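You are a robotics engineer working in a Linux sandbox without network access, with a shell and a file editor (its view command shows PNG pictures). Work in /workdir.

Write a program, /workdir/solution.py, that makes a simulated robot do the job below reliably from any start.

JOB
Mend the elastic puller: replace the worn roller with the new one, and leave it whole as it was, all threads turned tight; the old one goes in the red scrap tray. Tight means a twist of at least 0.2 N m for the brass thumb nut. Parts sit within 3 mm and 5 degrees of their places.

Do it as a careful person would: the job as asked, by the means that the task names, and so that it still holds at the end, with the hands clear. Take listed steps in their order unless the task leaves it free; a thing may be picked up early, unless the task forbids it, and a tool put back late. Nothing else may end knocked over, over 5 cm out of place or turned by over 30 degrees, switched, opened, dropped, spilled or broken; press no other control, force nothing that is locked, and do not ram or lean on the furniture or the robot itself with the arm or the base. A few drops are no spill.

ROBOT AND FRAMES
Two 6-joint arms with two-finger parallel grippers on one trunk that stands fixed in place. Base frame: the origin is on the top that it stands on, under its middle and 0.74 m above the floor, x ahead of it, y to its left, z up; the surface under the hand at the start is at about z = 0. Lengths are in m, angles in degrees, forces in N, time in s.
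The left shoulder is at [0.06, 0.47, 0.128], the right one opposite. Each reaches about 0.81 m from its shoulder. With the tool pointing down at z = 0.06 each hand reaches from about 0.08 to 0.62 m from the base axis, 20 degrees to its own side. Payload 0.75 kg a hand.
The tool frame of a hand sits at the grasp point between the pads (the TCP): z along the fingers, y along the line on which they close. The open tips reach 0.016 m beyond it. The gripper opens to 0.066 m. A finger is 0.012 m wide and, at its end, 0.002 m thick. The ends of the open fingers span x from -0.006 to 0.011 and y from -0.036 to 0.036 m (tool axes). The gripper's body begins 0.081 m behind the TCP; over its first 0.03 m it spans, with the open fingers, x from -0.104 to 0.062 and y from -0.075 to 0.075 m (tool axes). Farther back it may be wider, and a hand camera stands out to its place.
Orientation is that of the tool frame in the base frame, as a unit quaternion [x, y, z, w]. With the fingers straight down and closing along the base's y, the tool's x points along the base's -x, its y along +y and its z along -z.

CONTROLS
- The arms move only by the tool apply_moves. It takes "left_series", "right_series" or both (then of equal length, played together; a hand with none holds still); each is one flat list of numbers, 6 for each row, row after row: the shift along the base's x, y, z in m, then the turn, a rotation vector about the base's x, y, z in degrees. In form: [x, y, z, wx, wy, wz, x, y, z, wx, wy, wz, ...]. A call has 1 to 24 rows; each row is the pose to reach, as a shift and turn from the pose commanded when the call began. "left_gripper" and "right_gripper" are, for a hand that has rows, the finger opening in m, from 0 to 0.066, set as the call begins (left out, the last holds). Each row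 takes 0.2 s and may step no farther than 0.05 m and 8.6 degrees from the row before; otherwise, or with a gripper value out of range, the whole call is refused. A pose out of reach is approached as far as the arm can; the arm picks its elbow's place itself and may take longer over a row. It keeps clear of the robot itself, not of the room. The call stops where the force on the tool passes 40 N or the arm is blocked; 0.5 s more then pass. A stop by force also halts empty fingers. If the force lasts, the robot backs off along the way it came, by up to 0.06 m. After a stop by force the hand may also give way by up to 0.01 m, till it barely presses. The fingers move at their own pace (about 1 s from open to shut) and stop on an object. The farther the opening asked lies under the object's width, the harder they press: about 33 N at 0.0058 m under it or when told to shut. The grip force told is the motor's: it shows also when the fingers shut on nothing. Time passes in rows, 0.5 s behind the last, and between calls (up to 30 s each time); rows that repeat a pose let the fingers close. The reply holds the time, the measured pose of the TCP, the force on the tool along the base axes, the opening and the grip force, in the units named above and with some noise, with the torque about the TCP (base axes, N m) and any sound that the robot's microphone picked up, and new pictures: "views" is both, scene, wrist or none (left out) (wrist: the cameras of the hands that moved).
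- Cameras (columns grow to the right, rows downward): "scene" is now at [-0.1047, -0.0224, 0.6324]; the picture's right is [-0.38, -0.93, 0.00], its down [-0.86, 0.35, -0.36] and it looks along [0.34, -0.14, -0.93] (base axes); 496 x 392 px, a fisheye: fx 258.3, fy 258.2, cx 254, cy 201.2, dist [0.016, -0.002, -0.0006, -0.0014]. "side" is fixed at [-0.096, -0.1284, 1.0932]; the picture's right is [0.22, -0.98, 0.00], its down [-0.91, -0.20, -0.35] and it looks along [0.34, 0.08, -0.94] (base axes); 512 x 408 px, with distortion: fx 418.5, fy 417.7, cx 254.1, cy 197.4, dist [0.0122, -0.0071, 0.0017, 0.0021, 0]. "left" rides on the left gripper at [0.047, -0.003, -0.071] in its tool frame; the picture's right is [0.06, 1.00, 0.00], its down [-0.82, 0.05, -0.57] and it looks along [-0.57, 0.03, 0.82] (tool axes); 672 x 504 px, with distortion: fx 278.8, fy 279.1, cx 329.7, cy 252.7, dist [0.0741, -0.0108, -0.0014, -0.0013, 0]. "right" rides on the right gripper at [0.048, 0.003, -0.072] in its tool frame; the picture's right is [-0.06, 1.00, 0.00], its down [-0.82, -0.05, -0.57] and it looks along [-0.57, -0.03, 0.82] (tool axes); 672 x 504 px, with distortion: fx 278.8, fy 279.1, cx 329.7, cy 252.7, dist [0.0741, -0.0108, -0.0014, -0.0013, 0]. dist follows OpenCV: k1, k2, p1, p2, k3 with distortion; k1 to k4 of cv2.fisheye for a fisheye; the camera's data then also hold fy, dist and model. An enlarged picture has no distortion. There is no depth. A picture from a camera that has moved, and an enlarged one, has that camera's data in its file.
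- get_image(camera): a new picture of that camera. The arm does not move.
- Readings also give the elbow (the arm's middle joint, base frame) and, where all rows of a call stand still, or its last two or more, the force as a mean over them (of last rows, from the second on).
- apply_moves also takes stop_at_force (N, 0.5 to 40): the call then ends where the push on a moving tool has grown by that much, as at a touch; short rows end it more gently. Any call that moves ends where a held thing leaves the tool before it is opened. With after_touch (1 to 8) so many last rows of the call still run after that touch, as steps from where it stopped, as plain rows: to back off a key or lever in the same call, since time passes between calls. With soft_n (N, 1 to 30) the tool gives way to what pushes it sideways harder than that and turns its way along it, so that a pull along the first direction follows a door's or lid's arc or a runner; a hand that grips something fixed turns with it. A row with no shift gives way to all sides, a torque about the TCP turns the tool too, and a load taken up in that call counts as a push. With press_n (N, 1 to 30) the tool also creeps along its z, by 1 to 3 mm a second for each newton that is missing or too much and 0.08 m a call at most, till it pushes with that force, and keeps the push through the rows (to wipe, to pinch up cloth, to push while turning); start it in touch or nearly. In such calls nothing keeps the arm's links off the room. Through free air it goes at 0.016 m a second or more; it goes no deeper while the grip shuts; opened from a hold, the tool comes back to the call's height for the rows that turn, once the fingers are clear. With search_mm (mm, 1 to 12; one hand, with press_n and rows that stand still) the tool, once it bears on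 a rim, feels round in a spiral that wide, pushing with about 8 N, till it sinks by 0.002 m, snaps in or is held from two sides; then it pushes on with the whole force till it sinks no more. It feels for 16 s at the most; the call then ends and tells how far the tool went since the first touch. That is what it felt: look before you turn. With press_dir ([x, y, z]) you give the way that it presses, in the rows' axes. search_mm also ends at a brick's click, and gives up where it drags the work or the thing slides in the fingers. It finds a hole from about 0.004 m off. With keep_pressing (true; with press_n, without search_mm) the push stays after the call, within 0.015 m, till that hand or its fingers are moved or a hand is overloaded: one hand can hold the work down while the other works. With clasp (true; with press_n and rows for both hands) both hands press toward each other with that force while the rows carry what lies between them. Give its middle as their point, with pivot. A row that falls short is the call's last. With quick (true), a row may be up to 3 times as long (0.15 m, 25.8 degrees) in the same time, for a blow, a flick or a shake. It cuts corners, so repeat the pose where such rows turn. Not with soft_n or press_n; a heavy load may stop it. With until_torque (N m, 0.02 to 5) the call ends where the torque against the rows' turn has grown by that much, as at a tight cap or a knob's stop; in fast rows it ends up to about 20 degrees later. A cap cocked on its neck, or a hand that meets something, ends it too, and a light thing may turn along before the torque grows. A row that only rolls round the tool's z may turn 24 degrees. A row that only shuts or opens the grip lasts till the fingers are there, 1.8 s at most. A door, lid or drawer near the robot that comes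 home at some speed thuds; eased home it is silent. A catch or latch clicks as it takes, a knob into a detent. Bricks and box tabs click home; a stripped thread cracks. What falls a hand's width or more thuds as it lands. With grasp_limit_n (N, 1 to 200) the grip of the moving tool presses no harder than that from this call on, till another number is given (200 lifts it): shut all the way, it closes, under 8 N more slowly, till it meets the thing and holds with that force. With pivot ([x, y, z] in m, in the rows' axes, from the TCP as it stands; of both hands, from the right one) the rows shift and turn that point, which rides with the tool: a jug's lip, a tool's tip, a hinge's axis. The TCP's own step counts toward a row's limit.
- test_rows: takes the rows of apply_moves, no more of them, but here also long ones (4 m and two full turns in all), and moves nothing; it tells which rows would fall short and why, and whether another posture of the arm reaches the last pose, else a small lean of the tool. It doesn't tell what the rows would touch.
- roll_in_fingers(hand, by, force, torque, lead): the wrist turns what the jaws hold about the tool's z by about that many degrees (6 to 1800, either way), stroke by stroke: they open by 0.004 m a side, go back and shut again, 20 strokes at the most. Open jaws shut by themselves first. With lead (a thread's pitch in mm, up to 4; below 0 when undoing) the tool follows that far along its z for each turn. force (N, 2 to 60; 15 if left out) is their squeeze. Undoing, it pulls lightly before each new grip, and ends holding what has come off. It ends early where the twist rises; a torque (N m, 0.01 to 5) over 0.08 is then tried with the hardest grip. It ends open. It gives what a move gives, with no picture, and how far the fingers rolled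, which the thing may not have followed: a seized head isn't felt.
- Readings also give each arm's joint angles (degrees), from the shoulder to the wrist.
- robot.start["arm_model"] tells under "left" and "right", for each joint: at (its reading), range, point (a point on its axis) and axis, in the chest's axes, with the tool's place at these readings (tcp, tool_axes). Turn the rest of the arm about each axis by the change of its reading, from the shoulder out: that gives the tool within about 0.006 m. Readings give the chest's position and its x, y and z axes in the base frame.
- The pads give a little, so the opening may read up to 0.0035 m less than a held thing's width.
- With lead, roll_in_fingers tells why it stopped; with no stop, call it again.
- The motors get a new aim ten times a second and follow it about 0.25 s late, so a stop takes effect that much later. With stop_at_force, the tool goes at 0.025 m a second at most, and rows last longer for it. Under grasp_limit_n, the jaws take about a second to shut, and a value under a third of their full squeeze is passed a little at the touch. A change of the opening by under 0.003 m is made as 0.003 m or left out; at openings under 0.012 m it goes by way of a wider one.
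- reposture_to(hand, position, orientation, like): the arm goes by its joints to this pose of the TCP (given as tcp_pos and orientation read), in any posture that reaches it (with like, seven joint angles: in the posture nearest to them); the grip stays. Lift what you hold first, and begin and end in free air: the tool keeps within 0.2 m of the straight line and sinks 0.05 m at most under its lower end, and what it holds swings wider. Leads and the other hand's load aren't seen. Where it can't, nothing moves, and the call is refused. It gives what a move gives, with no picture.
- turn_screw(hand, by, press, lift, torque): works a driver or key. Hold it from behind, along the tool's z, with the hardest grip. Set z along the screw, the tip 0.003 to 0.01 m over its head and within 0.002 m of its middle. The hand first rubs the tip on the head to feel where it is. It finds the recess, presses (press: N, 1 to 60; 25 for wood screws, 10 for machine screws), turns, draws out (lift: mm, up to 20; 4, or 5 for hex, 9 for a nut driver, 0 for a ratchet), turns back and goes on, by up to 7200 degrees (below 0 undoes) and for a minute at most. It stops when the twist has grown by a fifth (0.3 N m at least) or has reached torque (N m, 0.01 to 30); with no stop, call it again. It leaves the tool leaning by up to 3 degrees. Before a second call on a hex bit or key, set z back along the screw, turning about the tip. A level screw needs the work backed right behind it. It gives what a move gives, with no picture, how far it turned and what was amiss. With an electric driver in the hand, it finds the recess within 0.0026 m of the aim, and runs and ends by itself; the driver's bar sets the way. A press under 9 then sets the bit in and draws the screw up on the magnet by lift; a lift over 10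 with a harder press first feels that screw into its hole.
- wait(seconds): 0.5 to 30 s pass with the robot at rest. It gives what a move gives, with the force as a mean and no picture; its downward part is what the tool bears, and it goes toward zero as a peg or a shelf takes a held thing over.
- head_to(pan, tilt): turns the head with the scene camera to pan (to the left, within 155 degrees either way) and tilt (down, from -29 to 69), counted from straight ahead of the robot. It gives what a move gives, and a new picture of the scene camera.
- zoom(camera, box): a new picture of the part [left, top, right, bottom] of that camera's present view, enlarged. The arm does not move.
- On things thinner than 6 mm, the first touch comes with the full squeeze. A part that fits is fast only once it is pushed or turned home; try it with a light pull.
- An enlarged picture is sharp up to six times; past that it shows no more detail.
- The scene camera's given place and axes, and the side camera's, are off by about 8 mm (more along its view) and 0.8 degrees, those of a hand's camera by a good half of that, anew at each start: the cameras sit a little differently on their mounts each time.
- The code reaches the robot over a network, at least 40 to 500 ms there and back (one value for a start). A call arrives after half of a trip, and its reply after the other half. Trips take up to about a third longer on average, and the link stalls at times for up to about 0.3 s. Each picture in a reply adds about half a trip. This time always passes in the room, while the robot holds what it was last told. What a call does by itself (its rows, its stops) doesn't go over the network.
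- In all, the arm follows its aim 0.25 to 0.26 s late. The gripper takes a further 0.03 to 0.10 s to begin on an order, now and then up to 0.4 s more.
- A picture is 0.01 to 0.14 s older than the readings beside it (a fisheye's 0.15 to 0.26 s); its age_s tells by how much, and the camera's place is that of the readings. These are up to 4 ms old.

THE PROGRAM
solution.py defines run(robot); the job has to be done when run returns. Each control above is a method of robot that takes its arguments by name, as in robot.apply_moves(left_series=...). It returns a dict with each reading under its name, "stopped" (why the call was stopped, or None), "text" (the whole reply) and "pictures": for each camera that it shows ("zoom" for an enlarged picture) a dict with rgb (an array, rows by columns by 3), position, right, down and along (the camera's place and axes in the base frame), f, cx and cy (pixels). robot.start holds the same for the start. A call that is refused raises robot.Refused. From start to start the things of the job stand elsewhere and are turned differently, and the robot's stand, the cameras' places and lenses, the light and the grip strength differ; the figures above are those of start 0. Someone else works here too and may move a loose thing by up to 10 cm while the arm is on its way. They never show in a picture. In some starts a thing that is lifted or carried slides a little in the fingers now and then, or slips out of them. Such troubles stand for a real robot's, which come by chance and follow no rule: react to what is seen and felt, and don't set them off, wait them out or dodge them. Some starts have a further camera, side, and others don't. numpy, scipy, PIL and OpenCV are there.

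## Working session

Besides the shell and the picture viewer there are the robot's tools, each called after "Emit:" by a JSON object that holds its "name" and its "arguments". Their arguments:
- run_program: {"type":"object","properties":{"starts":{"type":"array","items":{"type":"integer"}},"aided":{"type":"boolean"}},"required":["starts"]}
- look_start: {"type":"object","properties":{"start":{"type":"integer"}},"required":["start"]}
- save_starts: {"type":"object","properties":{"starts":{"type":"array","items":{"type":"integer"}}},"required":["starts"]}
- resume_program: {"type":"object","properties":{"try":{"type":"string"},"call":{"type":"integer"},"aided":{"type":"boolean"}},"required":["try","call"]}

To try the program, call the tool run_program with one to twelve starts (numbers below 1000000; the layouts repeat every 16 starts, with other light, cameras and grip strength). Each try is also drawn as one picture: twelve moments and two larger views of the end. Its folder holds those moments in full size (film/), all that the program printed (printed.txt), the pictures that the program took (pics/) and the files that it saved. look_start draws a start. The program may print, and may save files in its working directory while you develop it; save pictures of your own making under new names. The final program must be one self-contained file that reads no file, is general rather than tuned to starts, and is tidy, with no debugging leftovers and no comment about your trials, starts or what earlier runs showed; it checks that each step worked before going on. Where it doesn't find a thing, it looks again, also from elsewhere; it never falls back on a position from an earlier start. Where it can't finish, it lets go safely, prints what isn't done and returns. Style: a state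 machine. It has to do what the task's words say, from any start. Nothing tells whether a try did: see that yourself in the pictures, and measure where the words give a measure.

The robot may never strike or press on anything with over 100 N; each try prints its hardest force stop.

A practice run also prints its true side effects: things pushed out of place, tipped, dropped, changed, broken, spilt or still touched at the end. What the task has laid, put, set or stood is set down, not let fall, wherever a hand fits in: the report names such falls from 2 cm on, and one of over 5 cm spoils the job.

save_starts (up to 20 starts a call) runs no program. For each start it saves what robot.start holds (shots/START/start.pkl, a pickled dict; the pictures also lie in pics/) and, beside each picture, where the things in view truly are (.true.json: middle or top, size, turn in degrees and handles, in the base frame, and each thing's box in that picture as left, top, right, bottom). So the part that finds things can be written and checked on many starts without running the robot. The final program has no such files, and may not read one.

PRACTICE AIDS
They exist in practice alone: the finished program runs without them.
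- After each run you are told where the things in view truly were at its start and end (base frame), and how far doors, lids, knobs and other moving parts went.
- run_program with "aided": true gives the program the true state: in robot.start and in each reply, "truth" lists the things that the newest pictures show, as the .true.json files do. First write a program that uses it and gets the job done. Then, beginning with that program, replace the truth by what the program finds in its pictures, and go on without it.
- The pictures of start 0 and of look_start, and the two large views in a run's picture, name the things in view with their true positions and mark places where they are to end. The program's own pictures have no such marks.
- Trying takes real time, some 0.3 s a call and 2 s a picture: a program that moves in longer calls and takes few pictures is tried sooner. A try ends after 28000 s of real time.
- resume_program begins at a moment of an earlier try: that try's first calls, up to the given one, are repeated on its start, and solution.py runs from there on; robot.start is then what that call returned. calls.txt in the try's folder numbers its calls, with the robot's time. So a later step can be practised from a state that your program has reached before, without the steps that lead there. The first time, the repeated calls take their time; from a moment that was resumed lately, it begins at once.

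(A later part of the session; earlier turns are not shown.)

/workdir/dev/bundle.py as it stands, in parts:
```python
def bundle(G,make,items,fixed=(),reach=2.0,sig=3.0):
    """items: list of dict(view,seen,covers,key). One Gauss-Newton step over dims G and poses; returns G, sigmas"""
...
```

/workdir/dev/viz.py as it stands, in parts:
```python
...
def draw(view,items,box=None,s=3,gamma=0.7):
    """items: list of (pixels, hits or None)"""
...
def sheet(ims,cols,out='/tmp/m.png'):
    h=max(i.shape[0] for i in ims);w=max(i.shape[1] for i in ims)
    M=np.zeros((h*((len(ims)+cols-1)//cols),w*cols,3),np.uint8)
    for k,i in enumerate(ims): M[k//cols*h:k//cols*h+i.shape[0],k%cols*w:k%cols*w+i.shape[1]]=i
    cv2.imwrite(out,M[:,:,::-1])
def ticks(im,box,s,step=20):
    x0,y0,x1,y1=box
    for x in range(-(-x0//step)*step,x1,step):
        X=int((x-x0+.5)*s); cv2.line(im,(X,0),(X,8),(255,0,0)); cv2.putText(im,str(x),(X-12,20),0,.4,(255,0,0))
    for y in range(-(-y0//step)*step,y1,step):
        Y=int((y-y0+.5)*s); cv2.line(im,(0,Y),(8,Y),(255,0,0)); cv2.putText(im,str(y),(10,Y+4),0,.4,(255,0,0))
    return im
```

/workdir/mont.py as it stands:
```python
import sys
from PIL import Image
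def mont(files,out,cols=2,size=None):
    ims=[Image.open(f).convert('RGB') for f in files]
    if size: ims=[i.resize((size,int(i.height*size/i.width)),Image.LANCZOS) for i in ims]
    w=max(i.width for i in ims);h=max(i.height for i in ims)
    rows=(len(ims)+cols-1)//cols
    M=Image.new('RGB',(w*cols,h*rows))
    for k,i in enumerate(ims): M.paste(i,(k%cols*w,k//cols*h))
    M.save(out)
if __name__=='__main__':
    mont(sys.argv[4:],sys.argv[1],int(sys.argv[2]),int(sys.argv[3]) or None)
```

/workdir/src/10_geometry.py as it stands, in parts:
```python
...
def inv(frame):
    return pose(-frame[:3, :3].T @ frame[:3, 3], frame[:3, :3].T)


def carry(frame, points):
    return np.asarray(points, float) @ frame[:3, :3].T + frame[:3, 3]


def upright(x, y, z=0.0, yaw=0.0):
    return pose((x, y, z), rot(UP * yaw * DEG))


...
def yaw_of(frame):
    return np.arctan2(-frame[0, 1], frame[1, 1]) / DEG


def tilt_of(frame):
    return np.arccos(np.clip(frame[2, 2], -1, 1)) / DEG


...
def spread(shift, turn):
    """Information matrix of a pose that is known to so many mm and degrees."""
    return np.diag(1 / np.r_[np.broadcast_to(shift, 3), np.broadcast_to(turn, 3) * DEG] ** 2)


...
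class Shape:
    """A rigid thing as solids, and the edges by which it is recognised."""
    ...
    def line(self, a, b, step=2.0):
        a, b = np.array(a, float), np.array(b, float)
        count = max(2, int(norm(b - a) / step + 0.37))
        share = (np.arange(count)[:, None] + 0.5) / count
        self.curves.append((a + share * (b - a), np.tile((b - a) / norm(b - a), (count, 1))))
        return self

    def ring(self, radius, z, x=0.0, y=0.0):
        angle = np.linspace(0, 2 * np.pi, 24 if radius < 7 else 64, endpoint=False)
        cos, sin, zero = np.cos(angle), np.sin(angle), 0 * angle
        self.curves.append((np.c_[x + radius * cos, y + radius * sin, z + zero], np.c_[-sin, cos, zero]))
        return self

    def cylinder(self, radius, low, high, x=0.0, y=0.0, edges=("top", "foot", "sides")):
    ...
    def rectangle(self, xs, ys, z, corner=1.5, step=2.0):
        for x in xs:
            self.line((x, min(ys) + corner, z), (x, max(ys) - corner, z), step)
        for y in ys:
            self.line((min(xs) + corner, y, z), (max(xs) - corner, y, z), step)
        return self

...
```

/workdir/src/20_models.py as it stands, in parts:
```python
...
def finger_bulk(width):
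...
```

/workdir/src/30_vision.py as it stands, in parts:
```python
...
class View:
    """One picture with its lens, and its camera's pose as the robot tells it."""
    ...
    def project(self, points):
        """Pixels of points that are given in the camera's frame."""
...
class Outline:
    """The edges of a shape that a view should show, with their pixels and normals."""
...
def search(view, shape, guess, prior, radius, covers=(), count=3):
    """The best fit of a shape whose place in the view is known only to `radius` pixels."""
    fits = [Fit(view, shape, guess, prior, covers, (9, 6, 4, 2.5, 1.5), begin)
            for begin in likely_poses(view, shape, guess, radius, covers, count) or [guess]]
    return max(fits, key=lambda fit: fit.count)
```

```bash
cd /workdir; cut -c1-330 runs/013_start3/log.txt; cd runs/013_start3; python3 ../../mont.py /tmp/m.png 2 0 v003.png v005.png v006.png v010.png v012.png v013.png
```

```text
see 1 bridge share 0.78 n 413 innov [0.11 0.15 0.11] tool [  1.77   0.92 169.58]
see 2 bridge share 0.84 n 396 innov [ 0.13 -0.08 -0.01] tool [  0.67  -0.9  165.79]
see 3 bridge share 0.86 n 332 innov [0.12 0.07 0.17] tool [  0.58   2.94 161.36]
go [  0.   3. 124.] True [-0.15 -0.19  0.32] dt 10.3
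see 4 pre share 0.82 n 263 innov [-0.1   0.2   0.06] tool [ -0.41   3.02 124.3 ]
grip tool [  0.2    3.26 124.26] w 25.6 gf 33.0 F [5.7, 5.4, 2.2] [-0.17, 0.11, 0.03] None t 455.2 []
see 5 gripped share 0.88 n 213 innov [ 0.08 -0.   -0.11] tool [ -0.23   3.65 124.46]
pulled tool [ -1.55   1.98 152.67] w 25.6 gf 32.7 F [-0.5, 0.4, -1.8] [-0.09, 0.02, 0.02] None t 467.4 []
truth [('bearing bridge', array([ -2.,  -2., 139.]), -90.0, 1)]
go [  0.   3. 165.] True [ 0.55  0.74 -0.95] dt 9.7
see 6 heldbridge share 0.27 n 114 innov [0.07 0.06 0.24] tool [  0.29   3.68 163.99]
truth [('bearing bridge', array([  0.,   0., 151.]), -90.0, 0)]
go [-200.   20.   33.] True [-0.09 -0.41 -0.98] dt 3.9
see 7 over share 0.00 n 0 innov [-0.  0. -0.] tool [-200.42   19.66   32.24]
down tool [-200.44   20.95   18.32] w 25.6 gf 32.6 F [-0.5, 1.4, 1.3] [-0.35, -0.06, -0.08] None t 487.9 []
truth [('bearing bridge', array([-200.,   17.,    5.]), -90.0, 0)]
open tool [-200.36   22.22   18.23] w 43.7 gf 0.0 F [-0.6, 1.9, 0.0] [-0.09, 0.02, -0.06] None t 489.3 []
go [-200.   20.   53.] True [0.11 0.86 1.67] dt 1.6
see 8 parked share 0.00 n 0 innov [-0.  0.  0.] tool [-200.38   20.82   54.73]
truth [('bearing bridge', array([-200.,   17.,    5.]), -90.0, 0)]
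see 9 flange share 0.73 n 424 innov [-0.07 -0.07 -0.2 ] tool [-29.55  -0.59 168.92]
see 10 flange share 0.76 n 379 innov [-0.15 -0.04  0.  ] tool [ -1.05   0.51 162.06]
go [  0.   0. 110.] True [-0.25 -0.5  -0.23] dt 14.8
see 11 pre share 0.68 n 320 innov [ 0.2  -0.07 -0.2 ] tool [ -0.41  -0.38 109.85]
grip tool [  0.21   0.47 109.67] w 44.3 gf 32.8 F [4.9, 6.1, 1.6] [-0.02, 0.09, 0.05] None t 516.1 []
see 12 gripped share 0.63 n 291 innov [-0.06  0.01 -0.18] tool [  0.03   0.58 109.72]
pulled tool [ -0.59  -0.65 153.99] w 44.3 gf 33.5 F [1.9, 3.8, 0.2] [0.05, -0.05, 0.13] None t 532.0 []
truth [('side flange', array([ -1.,   0., 142.]), -89.0, 0)]
go [  0.   0. 165.] True [-0.57 -0.73 -0.68] dt 1.5
see 13 heldflange share 0.68 n 352 innov [-0.    0.43 -0.12] tool [ -0.79  -0.54 164.3 ]
truth [('side flange', array([ -1.,  -1., 153.]), -90.0, 0)]
go [-130. -200.   33.] True [-0.07  0.72  1.18] dt 6.6
see 14 over share 0.00 n 0 innov [-0. -0. -0.] tool [-130.36 -199.01   34.  ]
down tool [-130.24 -199.79   17.8 ] w 44.3 gf 32.4 F [-5.0, -3.3, 13.6] [-0.19, 0.02, -0.02] None t 547.1 []
truth [('side flange', array([-131., -200.,    6.]), -120.0, 0)]
open tool [-129.11 -195.64   17.28] w 59.8 gf 0.1 F [-3.9, 0.2, 4.0] [0.05, -0.03, -0.06] None t 548.5 []
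go [-130. -200.   53.] True [-0.07 -0.59  0.46] dt 1.6
see 15 parked share 0.00 n 0 innov [-0. -0. -0.] tool [-130.13 -200.5    53.59]
truth [('side flange', array([-130., -200.,    6.]), -119.0, 0)]
see 16 worn share 0.77 n 544 innov [-0.13  0.13 -0.04] tool [-27.06  -0.06 163.76]
see 17 worn share 0.82 n 447 innov [ 0.17  0.1  -0.05] tool [ -0.73  -2.46 159.1 ]
go [ 0.  0. 94.] True [-0.35  0.1  -0.4 ] dt 5.7
see 18 pre share 0.67 n 298 innov [ 0.02 -0.03 -0.38] tool [-0.54  0.37 93.67]
grip tool [-0.12 -0.01 93.51] w 38.2 gf 32.8 F [5.3, 3.7, 0.8] [-0.02, 0.09, 0.06] None t 566.1 []
see 19 gripped share 0.58 n 248 innov [-0.03  0.1  -0.22] tool [-0.28  0.22 93.64]
pulled tool [ -0.25   0.06 162.29] w 38.2 gf 32.9 F [1.3, 2.2, -0.8] [0.08, 0.01, 0.02] None t 589.5 []
truth [('new roller', array([-95., -11.,  13.]), -29.0, 0), ('worn roller', array([  0.,   0., 148.]), -90.0, 0)]
go [  0.   0. 175.] True [ 0.44  0.8  -0.18] dt 1.5
see 20 heldworn share 0.71 n 295 innov [0.15 0.38 0.18] tool [ -0.07   0.72 174.55]
truth [('new roller', array([-95., -11.,  13.]), -29.0, 0), ('worn roller', array([  0.,   1., 160.]), -90.0, 0)]
go [  33. -195.   47.] True [-0.15  0.42  0.25] dt 5.1
see 21 over share 1.00 n 37 innov [-0.23 -0.31 -0.13] tool [  32.88 -194.44   47.24]
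down tool [  33.02 -194.89   31.69] w 38.2 gf 33.1 F [-1.2, -0.1, 2.7] [0.14, 0.04, 0.0] None t 602.7 []
truth [('new roller', array([-95., -11.,  13.]), -29.0, 0), ('worn roller', array([  33., -195.,   17.]), -120.0, 1)]
open tool [  33.32 -195.     31.69] w 54.4 gf 0.1 F [-0.8, -0.8, -0.2] [0.01, 0.12, 0.04] None t 604.1 []
go [  33. -195.   67.] True [1.54 0.02 1.28] dt 1.6
see 22 parked share 1.00 n 37 innov [-0.22 -0.33 -0.13] tool [  34.62 -194.49   68.38]
truth [('new roller', array([-95., -11.,  13.]), -29.0, 0), ('worn roller', array([  33., -195.,   17.]), -120.0, 0)]
see 23 bare share 0.79 n 367 innov [0.02 0.02 0.03] tool [-31.38  -1.18 188.09]
see 24 bare share 0.75 n 327 innov [-0.17  0.16  0.17] tool [-17.87   2.66 159.17]
see 25 bare share 0.74 n 286 innov [-0.1  -0.29  0.23] tool [  0.31 -29.77 159.15]
see 26 bare share 0.77 n 459 innov [-0.04 -0.15  0.25] tool [ -1.18 -31.16 159.55]
see 27 bare share 0.80 n 339 innov [-0.17  0.54  0.36] tool [ -0.57  31.94 160.14]
see 28 bare share 0.78 n 489 innov [0.03 0.43 0.26] tool [ -2.44  29.41 157.79]
see 29 bare share 0.82 n 331 innov [ 0.06 -0.03  0.01] tool [-68.84   2.17 141.95]
see 30 bare share 0.89 n 365 innov [-0.43 -0.03  0.19] tool [-70.53 -54.38 151.84]
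see 31 bare share 0.90 n 394 innov [-0.25 -0.03  0.33] tool [-70.86  52.54 147.96]
see 32 bare share 0.87 n 348 innov [ 0.18  0.25 -0.17] tool [-93.84 -11.03 121.23]
see 33 bare share 0.82 n 272 innov [-0.   -0.12  0.13] tool [-105.67  -10.98   69.34]
see 34 bare share 0.71 n 228 innov [-0.09 -0.19 -0.03] tool [-105.9   -11.38   69.93]
see 35 bare share 0.67 n 170 innov [-0.15  0.22 -0.13] tool [-105.87  -10.67   70.28]
see 36 bare share 0.88 n 425 innov [0.13 0.03 0.16] tool [-105.18  -11.26  170.95]
truth [('new roller', array([-95., -11.,  13.]), -29.0, 0), ('side flange', array([-130., -200.,    6.]), -119.0, 0), ('bearing bridge', array([-200.,   17.,    5.]), -90.0, 0), ('brass thumb nut', array([-190., -119.,    9.]), -63.0, 0), ('brass thumb nut', array([-142., -120.,    9.]), -47.0, 0), ('hand wheel', array([ -90., -
```

View /tmp/m.png

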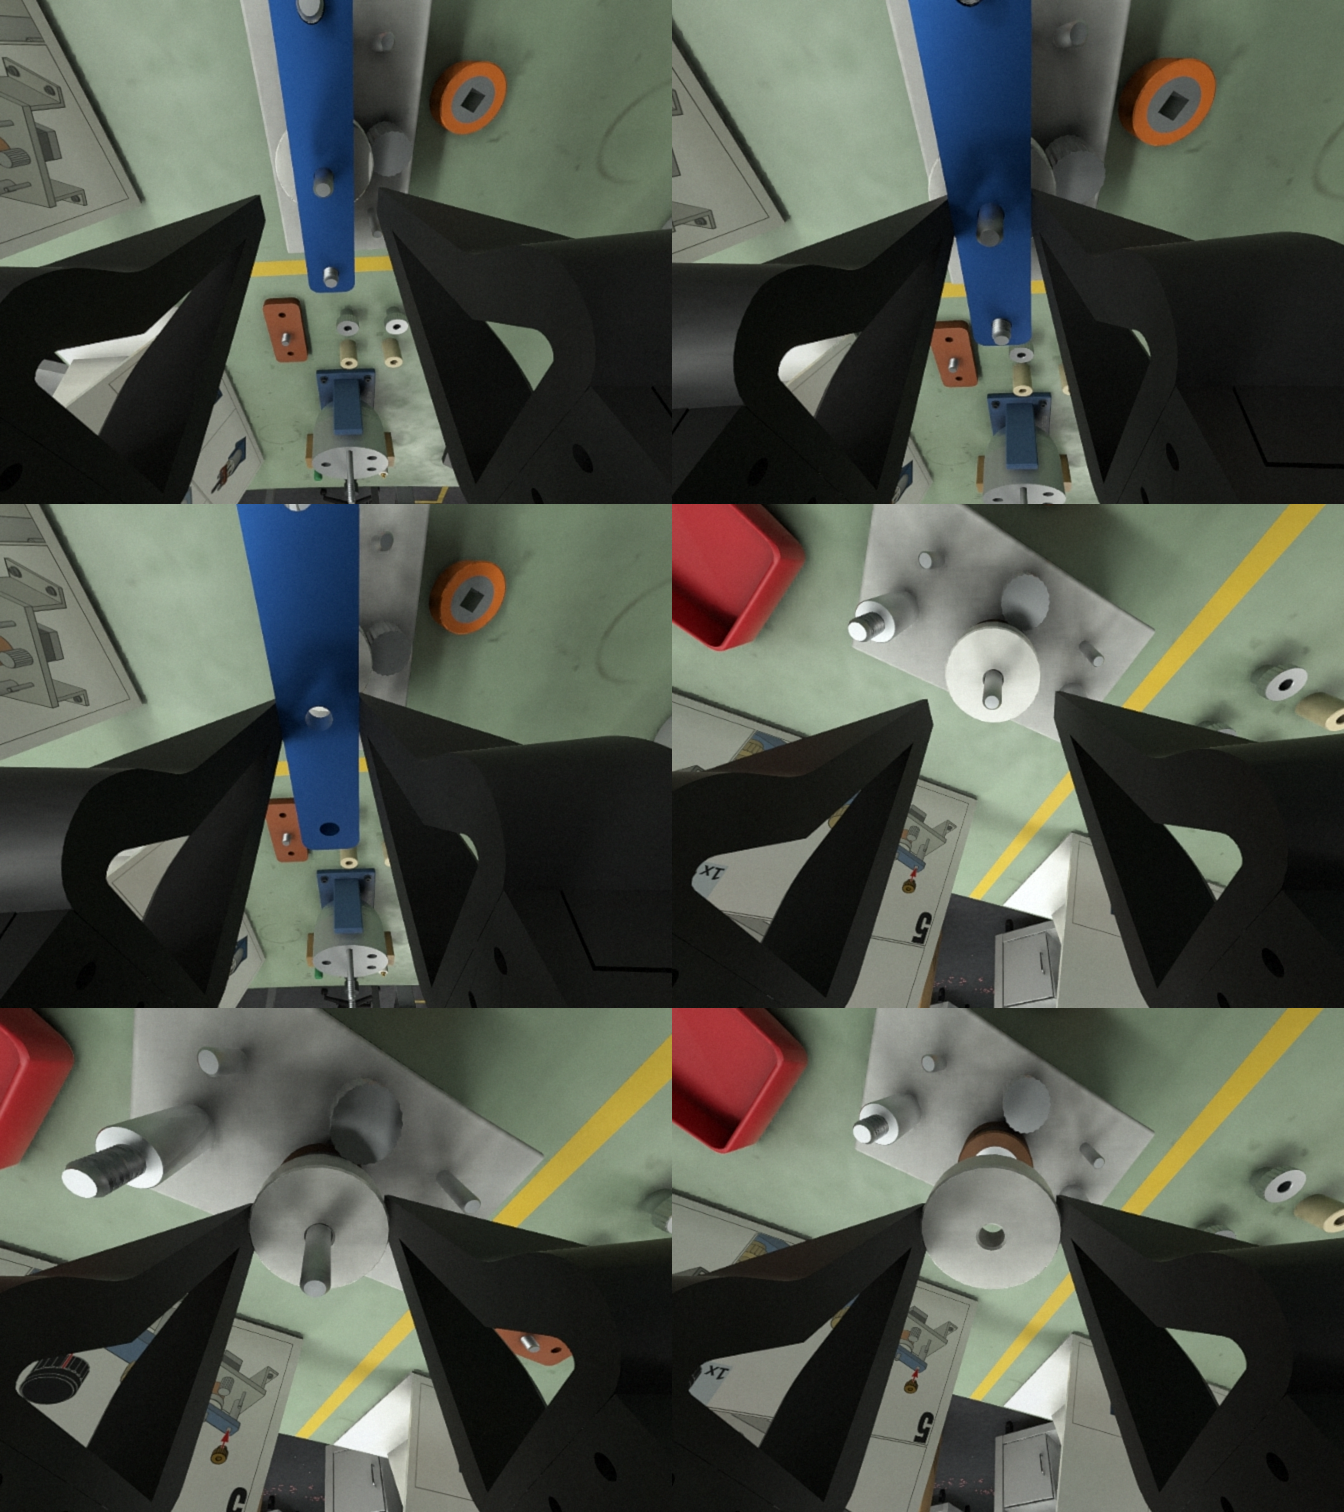

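```bash
cd /workdir; cd runs/013_start3; python3 ../../mont.py /tmp/m.png 2 0 v017.png v020.png v024.png v026.png v029.png v033.png
```

```text
(no output)
```

View /tmp/m.png

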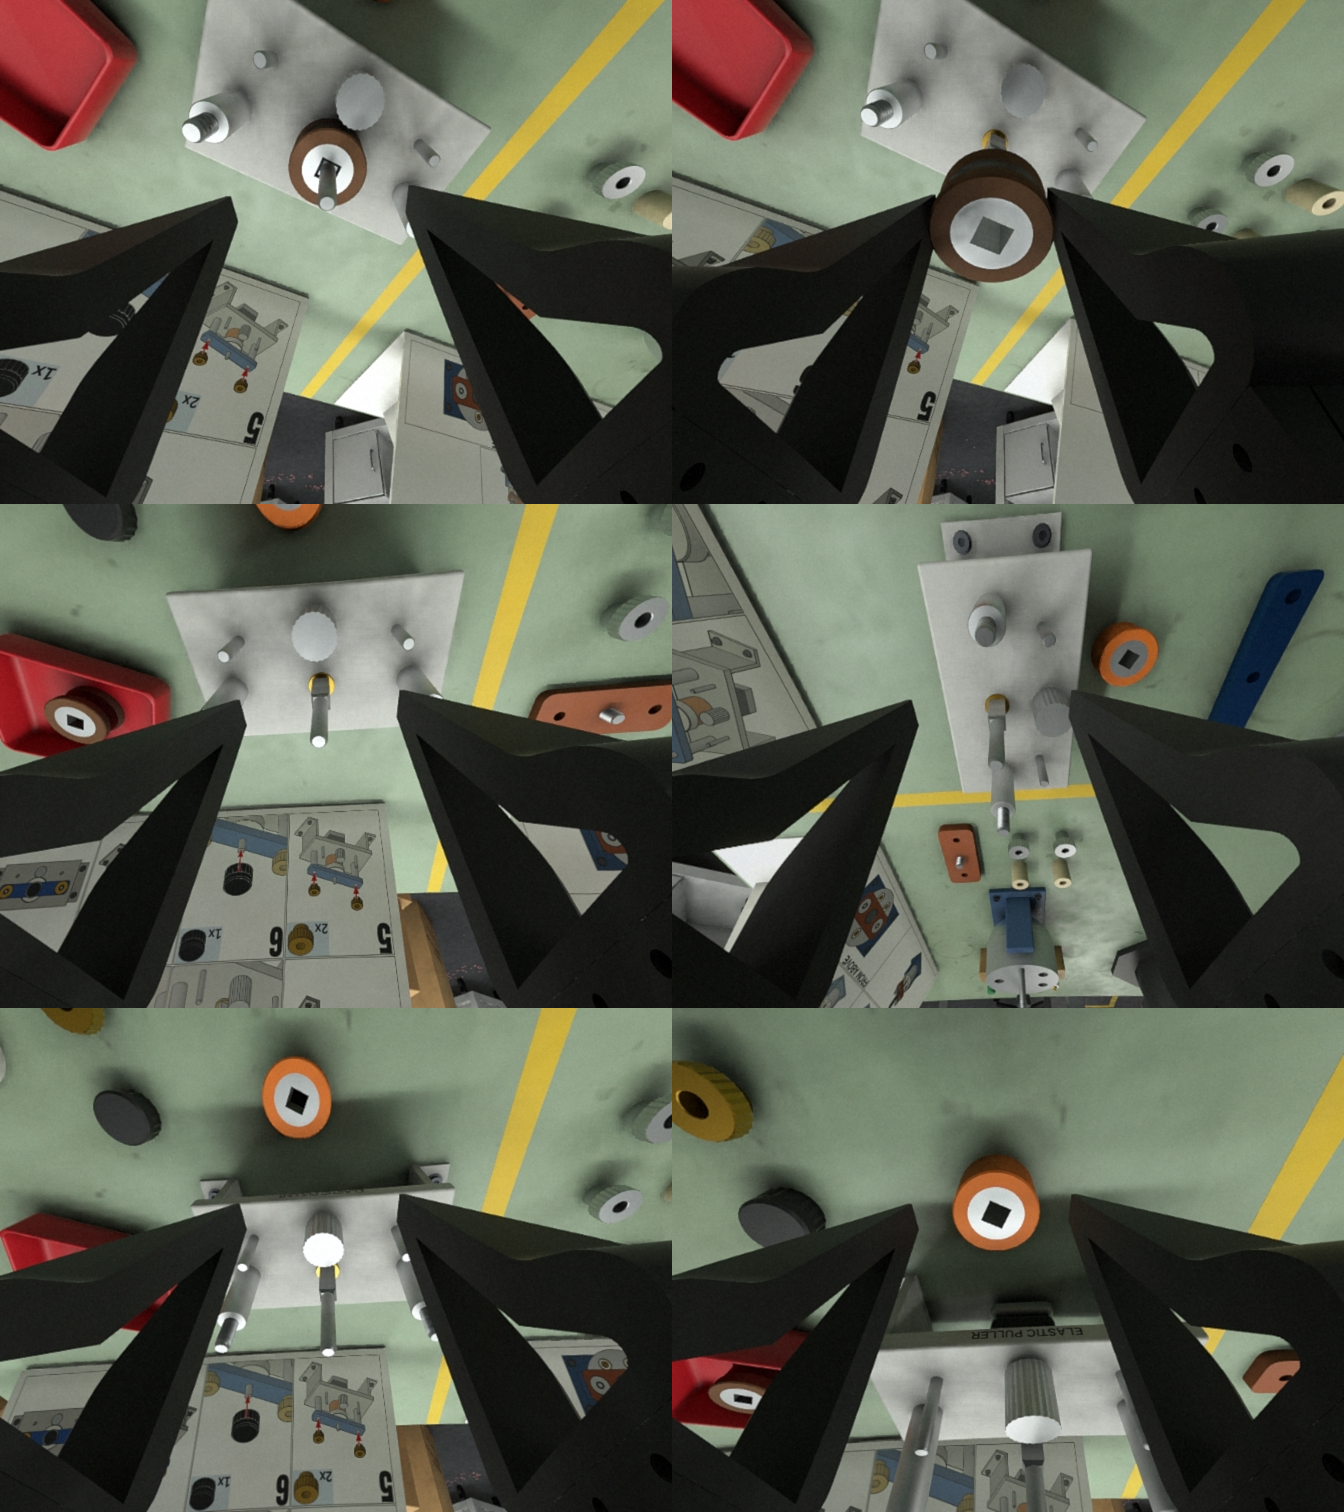

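```bash
cd /workdir
cat > dev/lib.py <<'EOF'
import sys,pickle,glob
for f in ['src/10_geometry.py','src/20_models.py','src/30_vision.py','src/40_arm.py','dev/bundle.py','dev/viz.py']:
    exec(compile(open('/workdir/'+f).read(),f,'exec'))
np.set_printoptions(linewidth=200,precision=2,suppress=True)
def load(run,n):
    d=pickle.load(open(f'/workdir/runs/{run}/v{n:03d}.pkl','rb'))
    rgb=cv2.imread(f'/workdir/runs/{run}/v{n:03d}.png')[:,:,::-1].copy()
    d['view']=View(dict(rgb=rgb,position=[0,0,0],right=[1,0,0],down=[0,1,0],along=[0,0,1],**d['lens']));return d
EOF
cat > dev/m1.py <<'EOF'
exec(open('/workdir/dev/lib.py').read())
ims=[]
for n in (24,26,29,28,25,32):
    d=load('013_start3',n);v=d['view'];c=v.project(carry(d['seen'],[[0,0,100]]))[0].astype(int)
    box=(c[0]-45,max(c[1]-70,0),c[0]+45,c[1]+70)
    ims.append(ticks(draw(v,[(v.project(carry(d['seen'],[[0,0,z] for z in (62.6,66,92,130)])),None)],box,5),box,5))
sheet(ims,3)
EOF
python3 dev/m1.py
```

```text
(no output)
```

View /tmp/m.png

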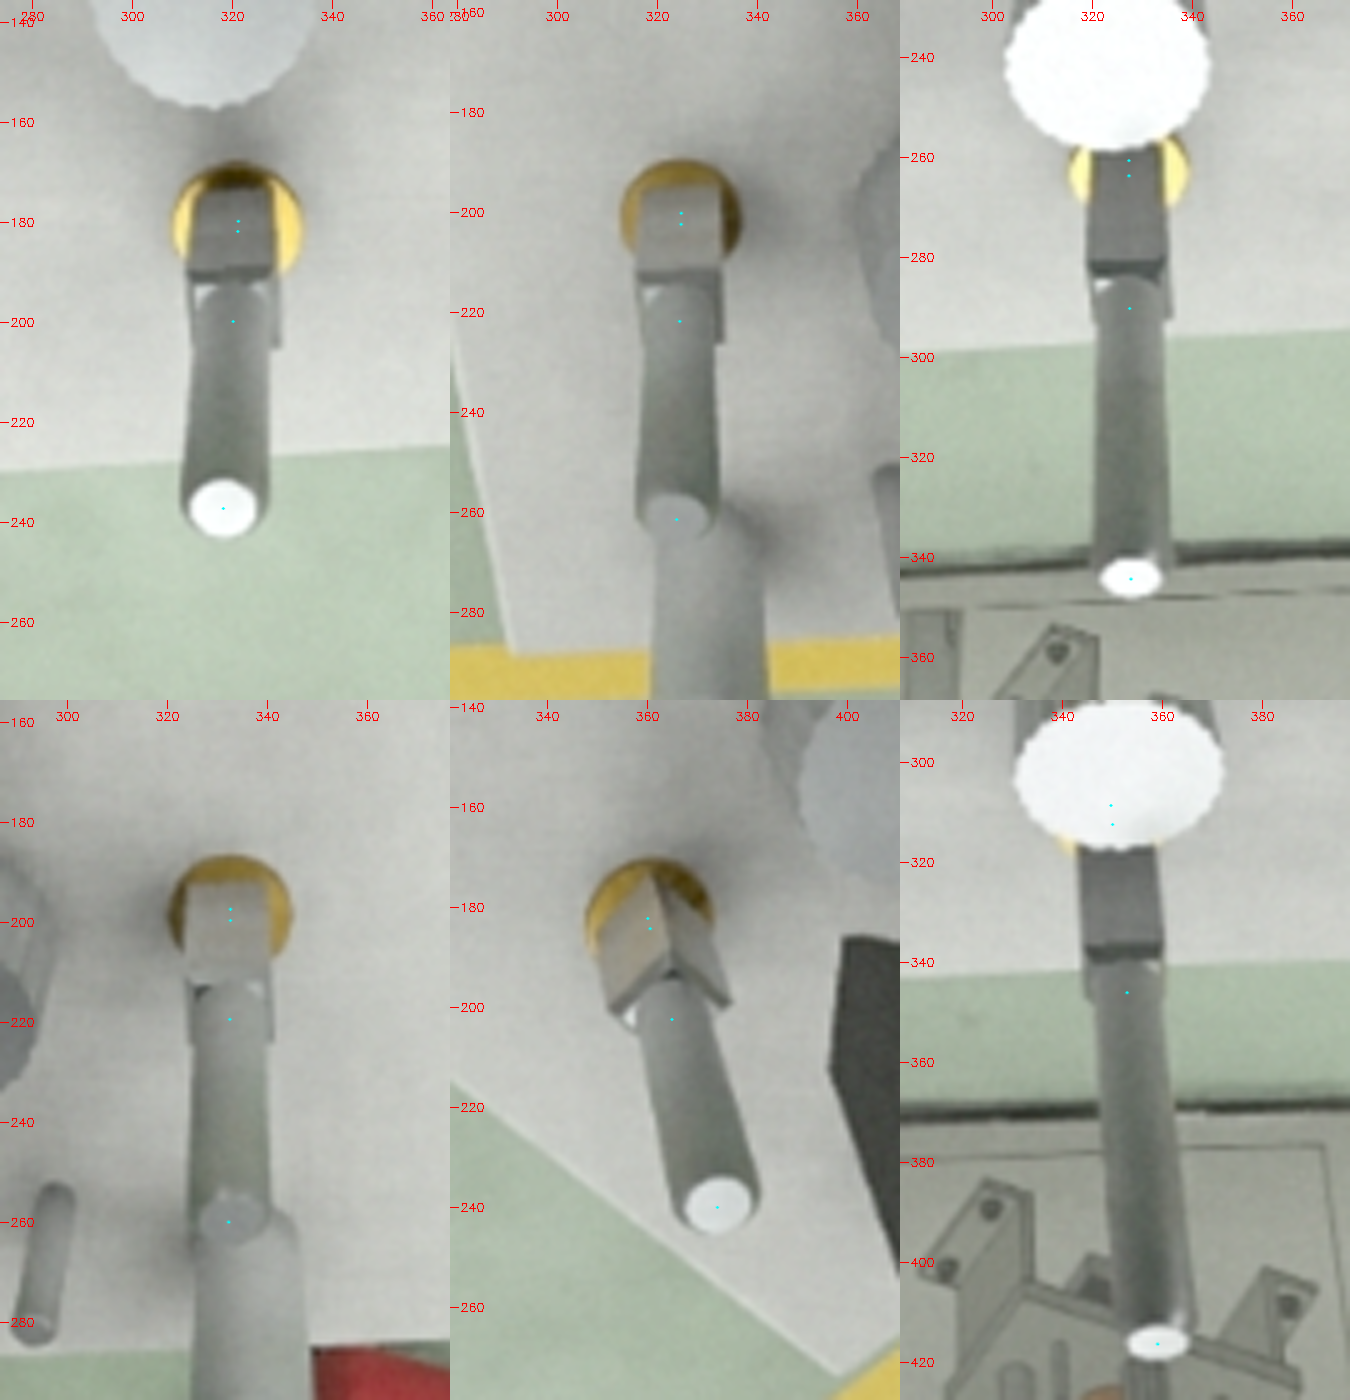

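```bash
cd /workdir; cat > dev/m2.py <<'EOF'
exec(open('/workdir/dev/lib.py').read())
def make(G,key):
    shape, xs, ys, feet = Shape(), (-G['px0'], G['px1']), (-G['py'], G['py']), (-46.0, 28.0)
    shape.box(xs, ys, (54.4, G['pz'])).rectangle(xs, ys, G['pz'], 3, 2.5).rectangle(xs, ys, 54.4, 3, 3)
    shape.cylinder(10.9, 62.6, G['idz'], -33.0, edges=["top"])
    shape.cylinder(G['rs'], 92, 128.5, edges=['sides']).cylinder(G['rt'],128.5,130,edges=['top'])
    shape.cylinder(G['rc'], 62.6, G['zc'], edges=['top'])
    a=G['a'];shape.box((-a,a),(-a,a),(66,G['za'])).rectangle((-a,a),(-a,a),G['za'],.8,1)
    for x in (-a,a):
        for y in (-a,a): shape.line((x,y,68),(x,y,86),1.5)
    for side in (-1, 1):
        shape.cylinder(2.65, 62.6, 94.0, -28.3, side * 44.0, edges=["top", "sides"])
        shape.cylinder(G['rp'], 62.6, G['zp'], 0, side * 54, edges=["top", "sides"])
        shape.cylinder(G['ru'], 106.0, 126, 0, side * 54, edges=['sides']).cylinder(G['rut'],126,G['zu'],0,side*54,edges=['top'])
        shape.box(feet, (side * 68, side * 75.8), (0, 54.4)).box(feet, (side * 68, side * 94.1), (0, 4))
        shape.line((feet[0] + 2, side * 94.1, 4), (feet[1] - 2, side * 94.1, 4), 4)
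        for x in feet: shape.line((x, side * 80, 4), (x, side * 93, 4), 4)
        for x in (-36.6, 16.0): shape.ring(2.15, 9.7, x, side * 84.3)
    return shape
G=dict(px0=51.9,px1=34,py=75.8,pz=62.6,idz=89.9,rs=4,rt=3,rc=8,zc=66,a=5,za=88,rp=8,zp=106,ru=4,rut=3,zu=128)
items=[]
for n in range(23,37):
    d=load('013_start3',n);items.append(dict(view=d['view'],seen=d['seen'],covers=[(finger_bulk(d['width']),inv(d['seat']),1.5)]))
for r in (3,3,2,2,1.5,1.5,1.5):
    G,S,rms=bundle(G,make,items,reach=r);print(round(rms,2),{k:round(float(v),2) for k,v in G.items()})
ims=[]
for it in items[1:7]:
    o=Outline(it['view'],make(G,None),it['seen'],it['covers']);ims.append(draw(it['view'],[(o.pixels,None)],(170,70,500,370),2))
sheet(ims,3)
EOF
python3 dev/m2.py
```

```text
0.41 {'px0': 51.66, 'px1': 33.74, 'py': 75.55, 'pz': 63.2, 'idz': 89.89, 'rs': 3.91, 'rt': 2.87, 'rc': 7.97, 'zc': 65.64, 'a': 4.97, 'za': 88.5, 'rp': 7.87, 'zp': 106.01, 'ru': 3.87, 'rut': 2.95, 'zu': 128.14}
0.36 {'px0': 51.57, 'px1': 33.66, 'py': 75.44, 'pz': 63.39, 'idz': 89.89, 'rs': 3.9, 'rt': 2.84, 'rc': 7.98, 'zc': 65.49, 'a': 4.97, 'za': 88.86, 'rp': 7.83, 'zp': 106.02, 'ru': 3.83, 'rut': 2.91, 'zu': 128.2}
0.28 {'px0': 51.55, 'px1': 33.63, 'py': 75.36, 'pz': 63.44, 'idz': 89.89, 'rs': 3.9, 'rt': 2.83, 'rc': 7.98, 'zc': 65.44, 'a': 4.98, 'za': 89.01, 'rp': 7.82, 'zp': 106.02, 'ru': 3.83, 'rut': 2.86, 'zu': 128.2}
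0.28 {'px0': 51.55, 'px1': 33.62, 'py': 75.32, 'pz': 63.47, 'idz': 89.89, 'rs': 3.9, 'rt': 2.83, 'rc': 7.99, 'zc': 65.37, 'a': 4.98, 'za': 89.08, 'rp': 7.82, 'zp': 106.02, 'ru': 3.83, 'rut': 2.82, 'zu': 128.2}
0.24 {'px0': 51.55, 'px1': 33.61, 'py': 75.28, 'pz': 63.48, 'idz': 89.89, 'rs': 3.89, 'rt': 2.82, 'rc': 7.99, 'zc': 65.34, 'a': 4.98, 'za': 89.1, 'rp': 7.82, 'zp': 106.01, 'ru': 3.83, 'rut': 2.79, 'zu': 128.18}
0.24 {'px0': 51.55, 'px1': 33.6, 'py': 75.26, 'pz': 63.49, 'idz': 89.89, 'rs': 3.89, 'rt': 2.82, 'rc': 8.0, 'zc': 65.29, 'a': 4.98, 'za': 89.11, 'rp': 7.83, 'zp': 106.01, 'ru': 3.83, 'rut': 2.75, 'zu': 128.17}
0.24 {'px0': 51.56, 'px1': 33.6, 'py': 75.25, 'pz': 63.49, 'idz': 89.89, 'rs': 3.89, 'rt': 2.82, 'rc': 8.0, 'zc': 65.23, 'a': 4.98, 'za': 89.11, 'rp': 7.83, 'zp': 106.01, 'ru': 3.83, 'rut': 2.72, 'zu': 128.15}
```

View /tmp/m.png

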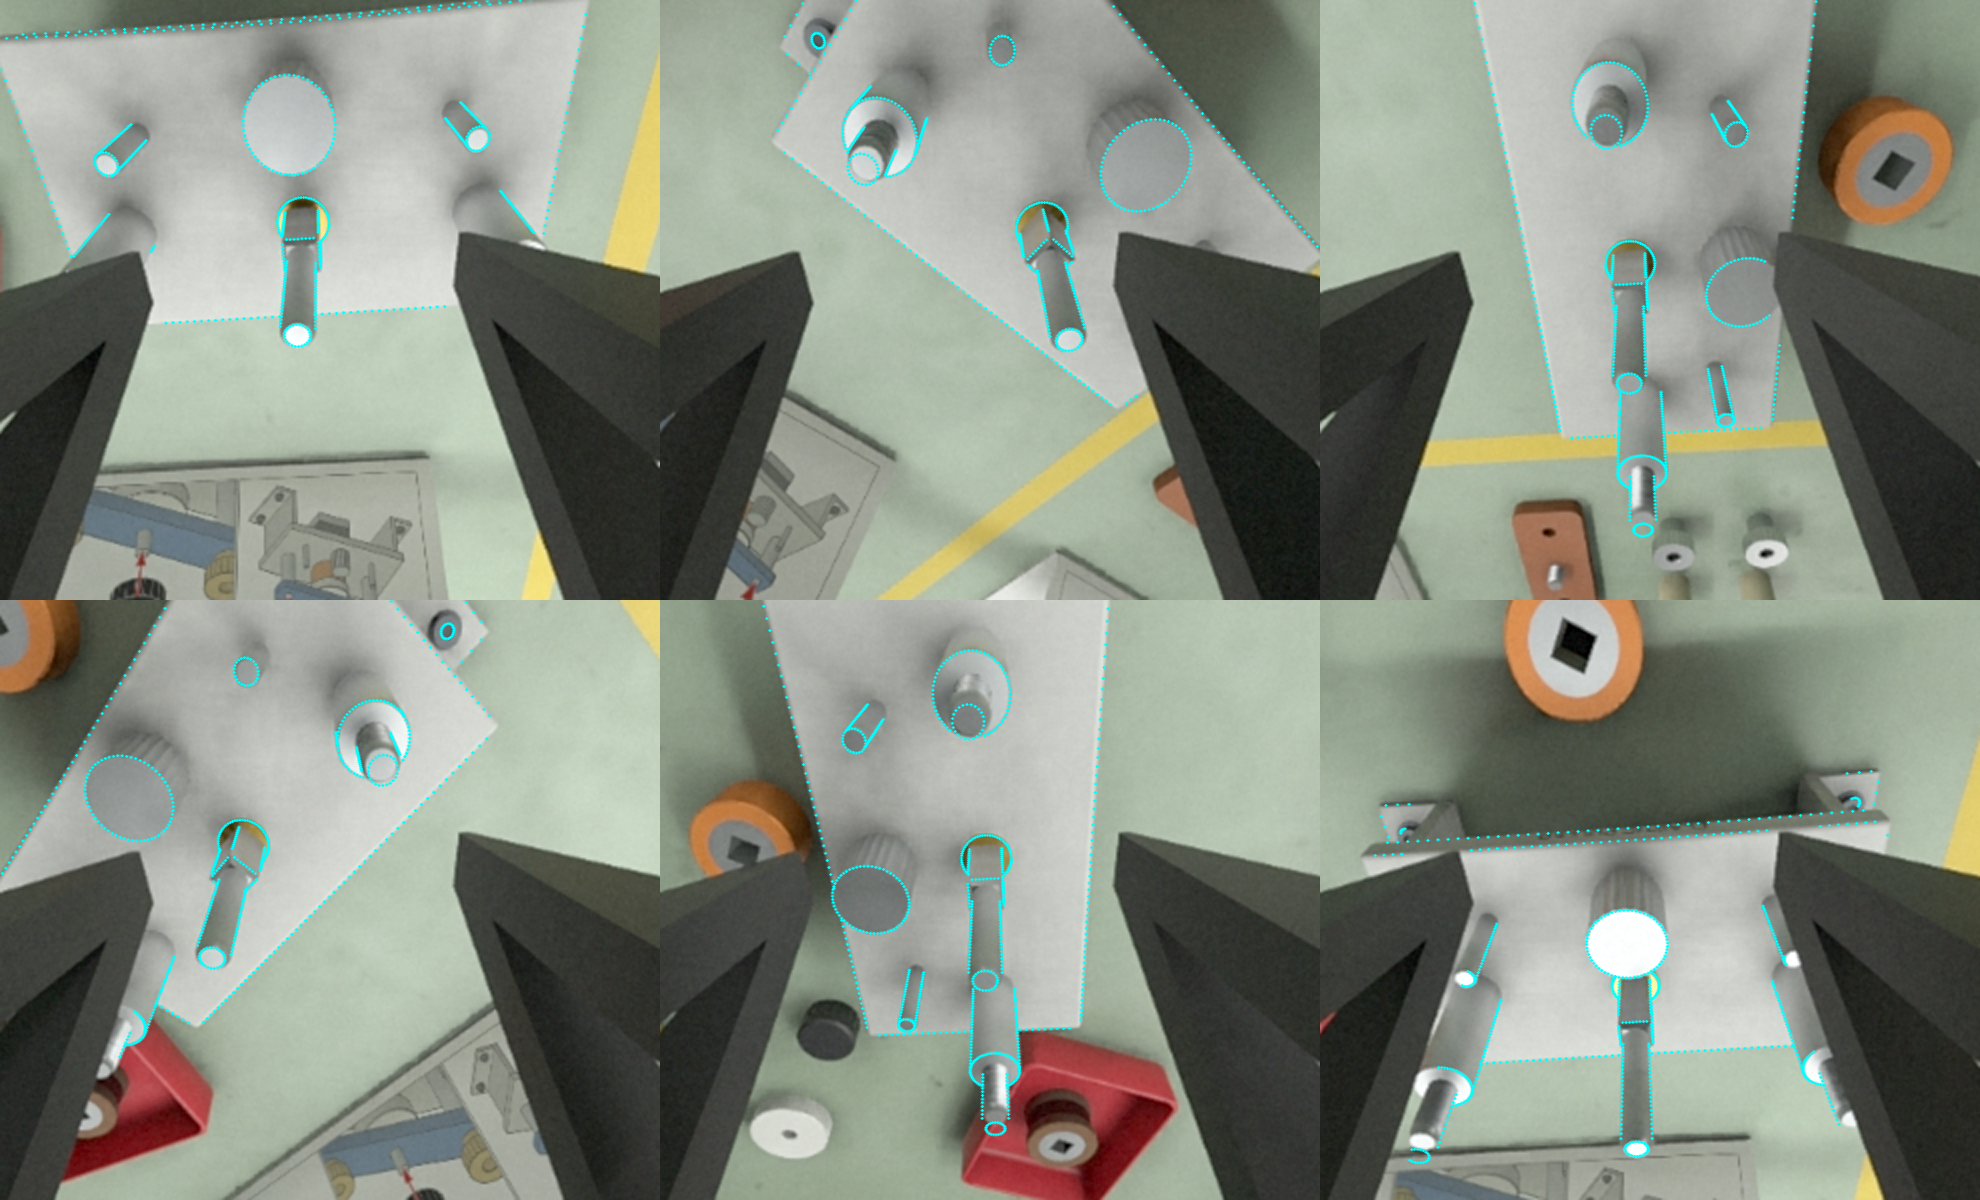

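```bash
cd /workdir; sed -i "s/zu=128)/zu=125)/; s/106.0, 126, 0/106.0, 123.5, 0/; s/G\['rut'\],126/G['rut'],123.5/; s/pz=62.6/pz=63.5/; s/px0=51.9,px1=34,py=75.8/px0=51.5,px1=33.5,py=75.2/" dev/m2.py; python3 dev/m2.py | tail -2
cat > dev/m3.py <<'EOF'
exec(open('/workdir/dev/lib.py').read())
def make(G,key):
    s=Shape()
    if key=='bridge':
        xs,ys=(-G['bx'],G['bx']),(-G['by'],G['by'])
        s.box(xs,ys,(0,10)).rectangle(xs,ys,10,7).rectangle(xs,ys,0,7).ring(G['b0'],10).ring(G['b1'],10,0,54).ring(G['b1'],10,0,-54)
    if key=='flange': s.cylinder(G['fr'],0,12).ring(G['fh'],12)
    if key in('roller','worn'):
        a=G['a'];s.cylinder(G['rr'],0,26,edges=('top','foot','sides') if key=='roller' else ('top',)).ring(G['hub'],26).rectangle((-a,a),(-a,a),26,.8,1)
    return s
G=dict(bx=13,by=68,b0=4.5,b1=4.5,fr=23,fh=4.5,rr=20,hub=13,a=5.5)
items=[]
def add(n,key,at):
    d=load('013_start3',n);cov=[(finger_bulk(d['width']),inv(d['seat']),1.)];g=d['seen']@at
    f=search(d['view'],make(G,key),g,spread(1,1),8,cov)
    items.append(dict(view=d['view'],seen=f.seen,covers=cov,key=key,prior=spread([3,3,.1],.2),world=inv(d['seen'])))
add(6,'bridge',upright(0,0,146));add(8,'bridge',upright(-200,17,0));add(7,'bridge',upright(-200,17,14));add(26,'bridge',upright(-200,17,0))
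add(13,'flange',upright(-1,-1,147));add(14,'flange',upright(-130,-199,16));add(15,'flange',upright(-130,-200,0))
add(20,'worn',upright(0,1,147));add(21,'worn',upright(33,-195,19,-30))
for n in (29,32,33,34,35): add(n,'roller',upright(-95,-11,0,-29))
for r in (3,3,2,2,1.5,1.5,1.5):
    G,S,rms=bundle(G,make,items,reach=r)
print(round(rms,2),{k:round(float(v),2) for k,v in G.items()})
ims=[]
for it in items:
    o=Outline(it['view'],make(G,it['key']),it['seen'],it['covers']);c=o.pixels.mean(0).astype(int).clip(100,[572,404]);ims.append(draw(it['view'],[(o.pixels,None)],(c[0]-100,c[1]-100,c[0]+100,c[1]+100),2))
    w=it['world']@it['seen'];print(it['key'],w[:3,3],yaw_of(w),tilt_of(w))
sheet(ims,4)
EOF
python3 dev/m3.py
```

```text
0.23 {'px0': 51.55, 'px1': 33.6, 'py': 75.25, 'pz': 63.5, 'idz': 89.89, 'rs': 3.9, 'rt': 2.83, 'rc': 8.0, 'zc': 65.25, 'a': 4.98, 'za': 89.11, 'rp': 7.83, 'zp': 106.02, 'ru': 3.82, 'rut': 3.02, 'zu': 124.11}
0.23 {'px0': 51.55, 'px1': 33.59, 'py': 75.24, 'pz': 63.5, 'idz': 89.89, 'rs': 3.9, 'rt': 2.82, 'rc': 8.01, 'zc': 65.17, 'a': 4.98, 'za': 89.11, 'rp': 7.83, 'zp': 106.02, 'ru': 3.82, 'rut': 3.02, 'zu': 124.11}
0.21 {'bx': 13.0, 'by': 67.94, 'b0': 4.36, 'b1': 4.23, 'fr': 23.01, 'fh': 4.57, 'rr': 19.84, 'hub': 13.2, 'a': 5.14}
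bridge [  0.47   0.23 145.77] 0.053675474232166814 0.304620130717802
bridge [-200.65   17.39    0.24] -0.13852124831441096 0.3400178678112608
bridge [-200.37   15.86   14.05] -0.01428282962906162 0.4899107133475575
bridge [-200.83   16.77    0.17] -0.24504149375181325 1.0020980045412216
flange [ -0.47  -0.22 145.81] 0.004271116850467923 1.9354723787530868
flange [-130.23 -199.05   15.66] -0.002590952272856847 2.173490908271853
flange [-129.94 -199.76   -0.72] -0.0019213279918501864 1.6062447826376225
worn [  0.6    1.08 146.13] -0.011119548873499047 1.4127017627507545
worn [  32.59 -194.92   19.41] -29.98395102036683 0.7827037180006918
roller [-95.51 -10.9    0.12] -29.017554646036015 0.3007831221216513
roller [-95.69 -11.01  -0.45] -29.015988578251807 0.5205318971306911
roller [-95.61 -11.18  -0.5 ] -28.992008613563854 0.35908503165248085
roller [-95.64 -11.08  -0.43] -29.003249174694155 0.27126991528017924
roller [-95.72 -10.85  -0.62] -29.00842131725679 0.2357588252614597
```

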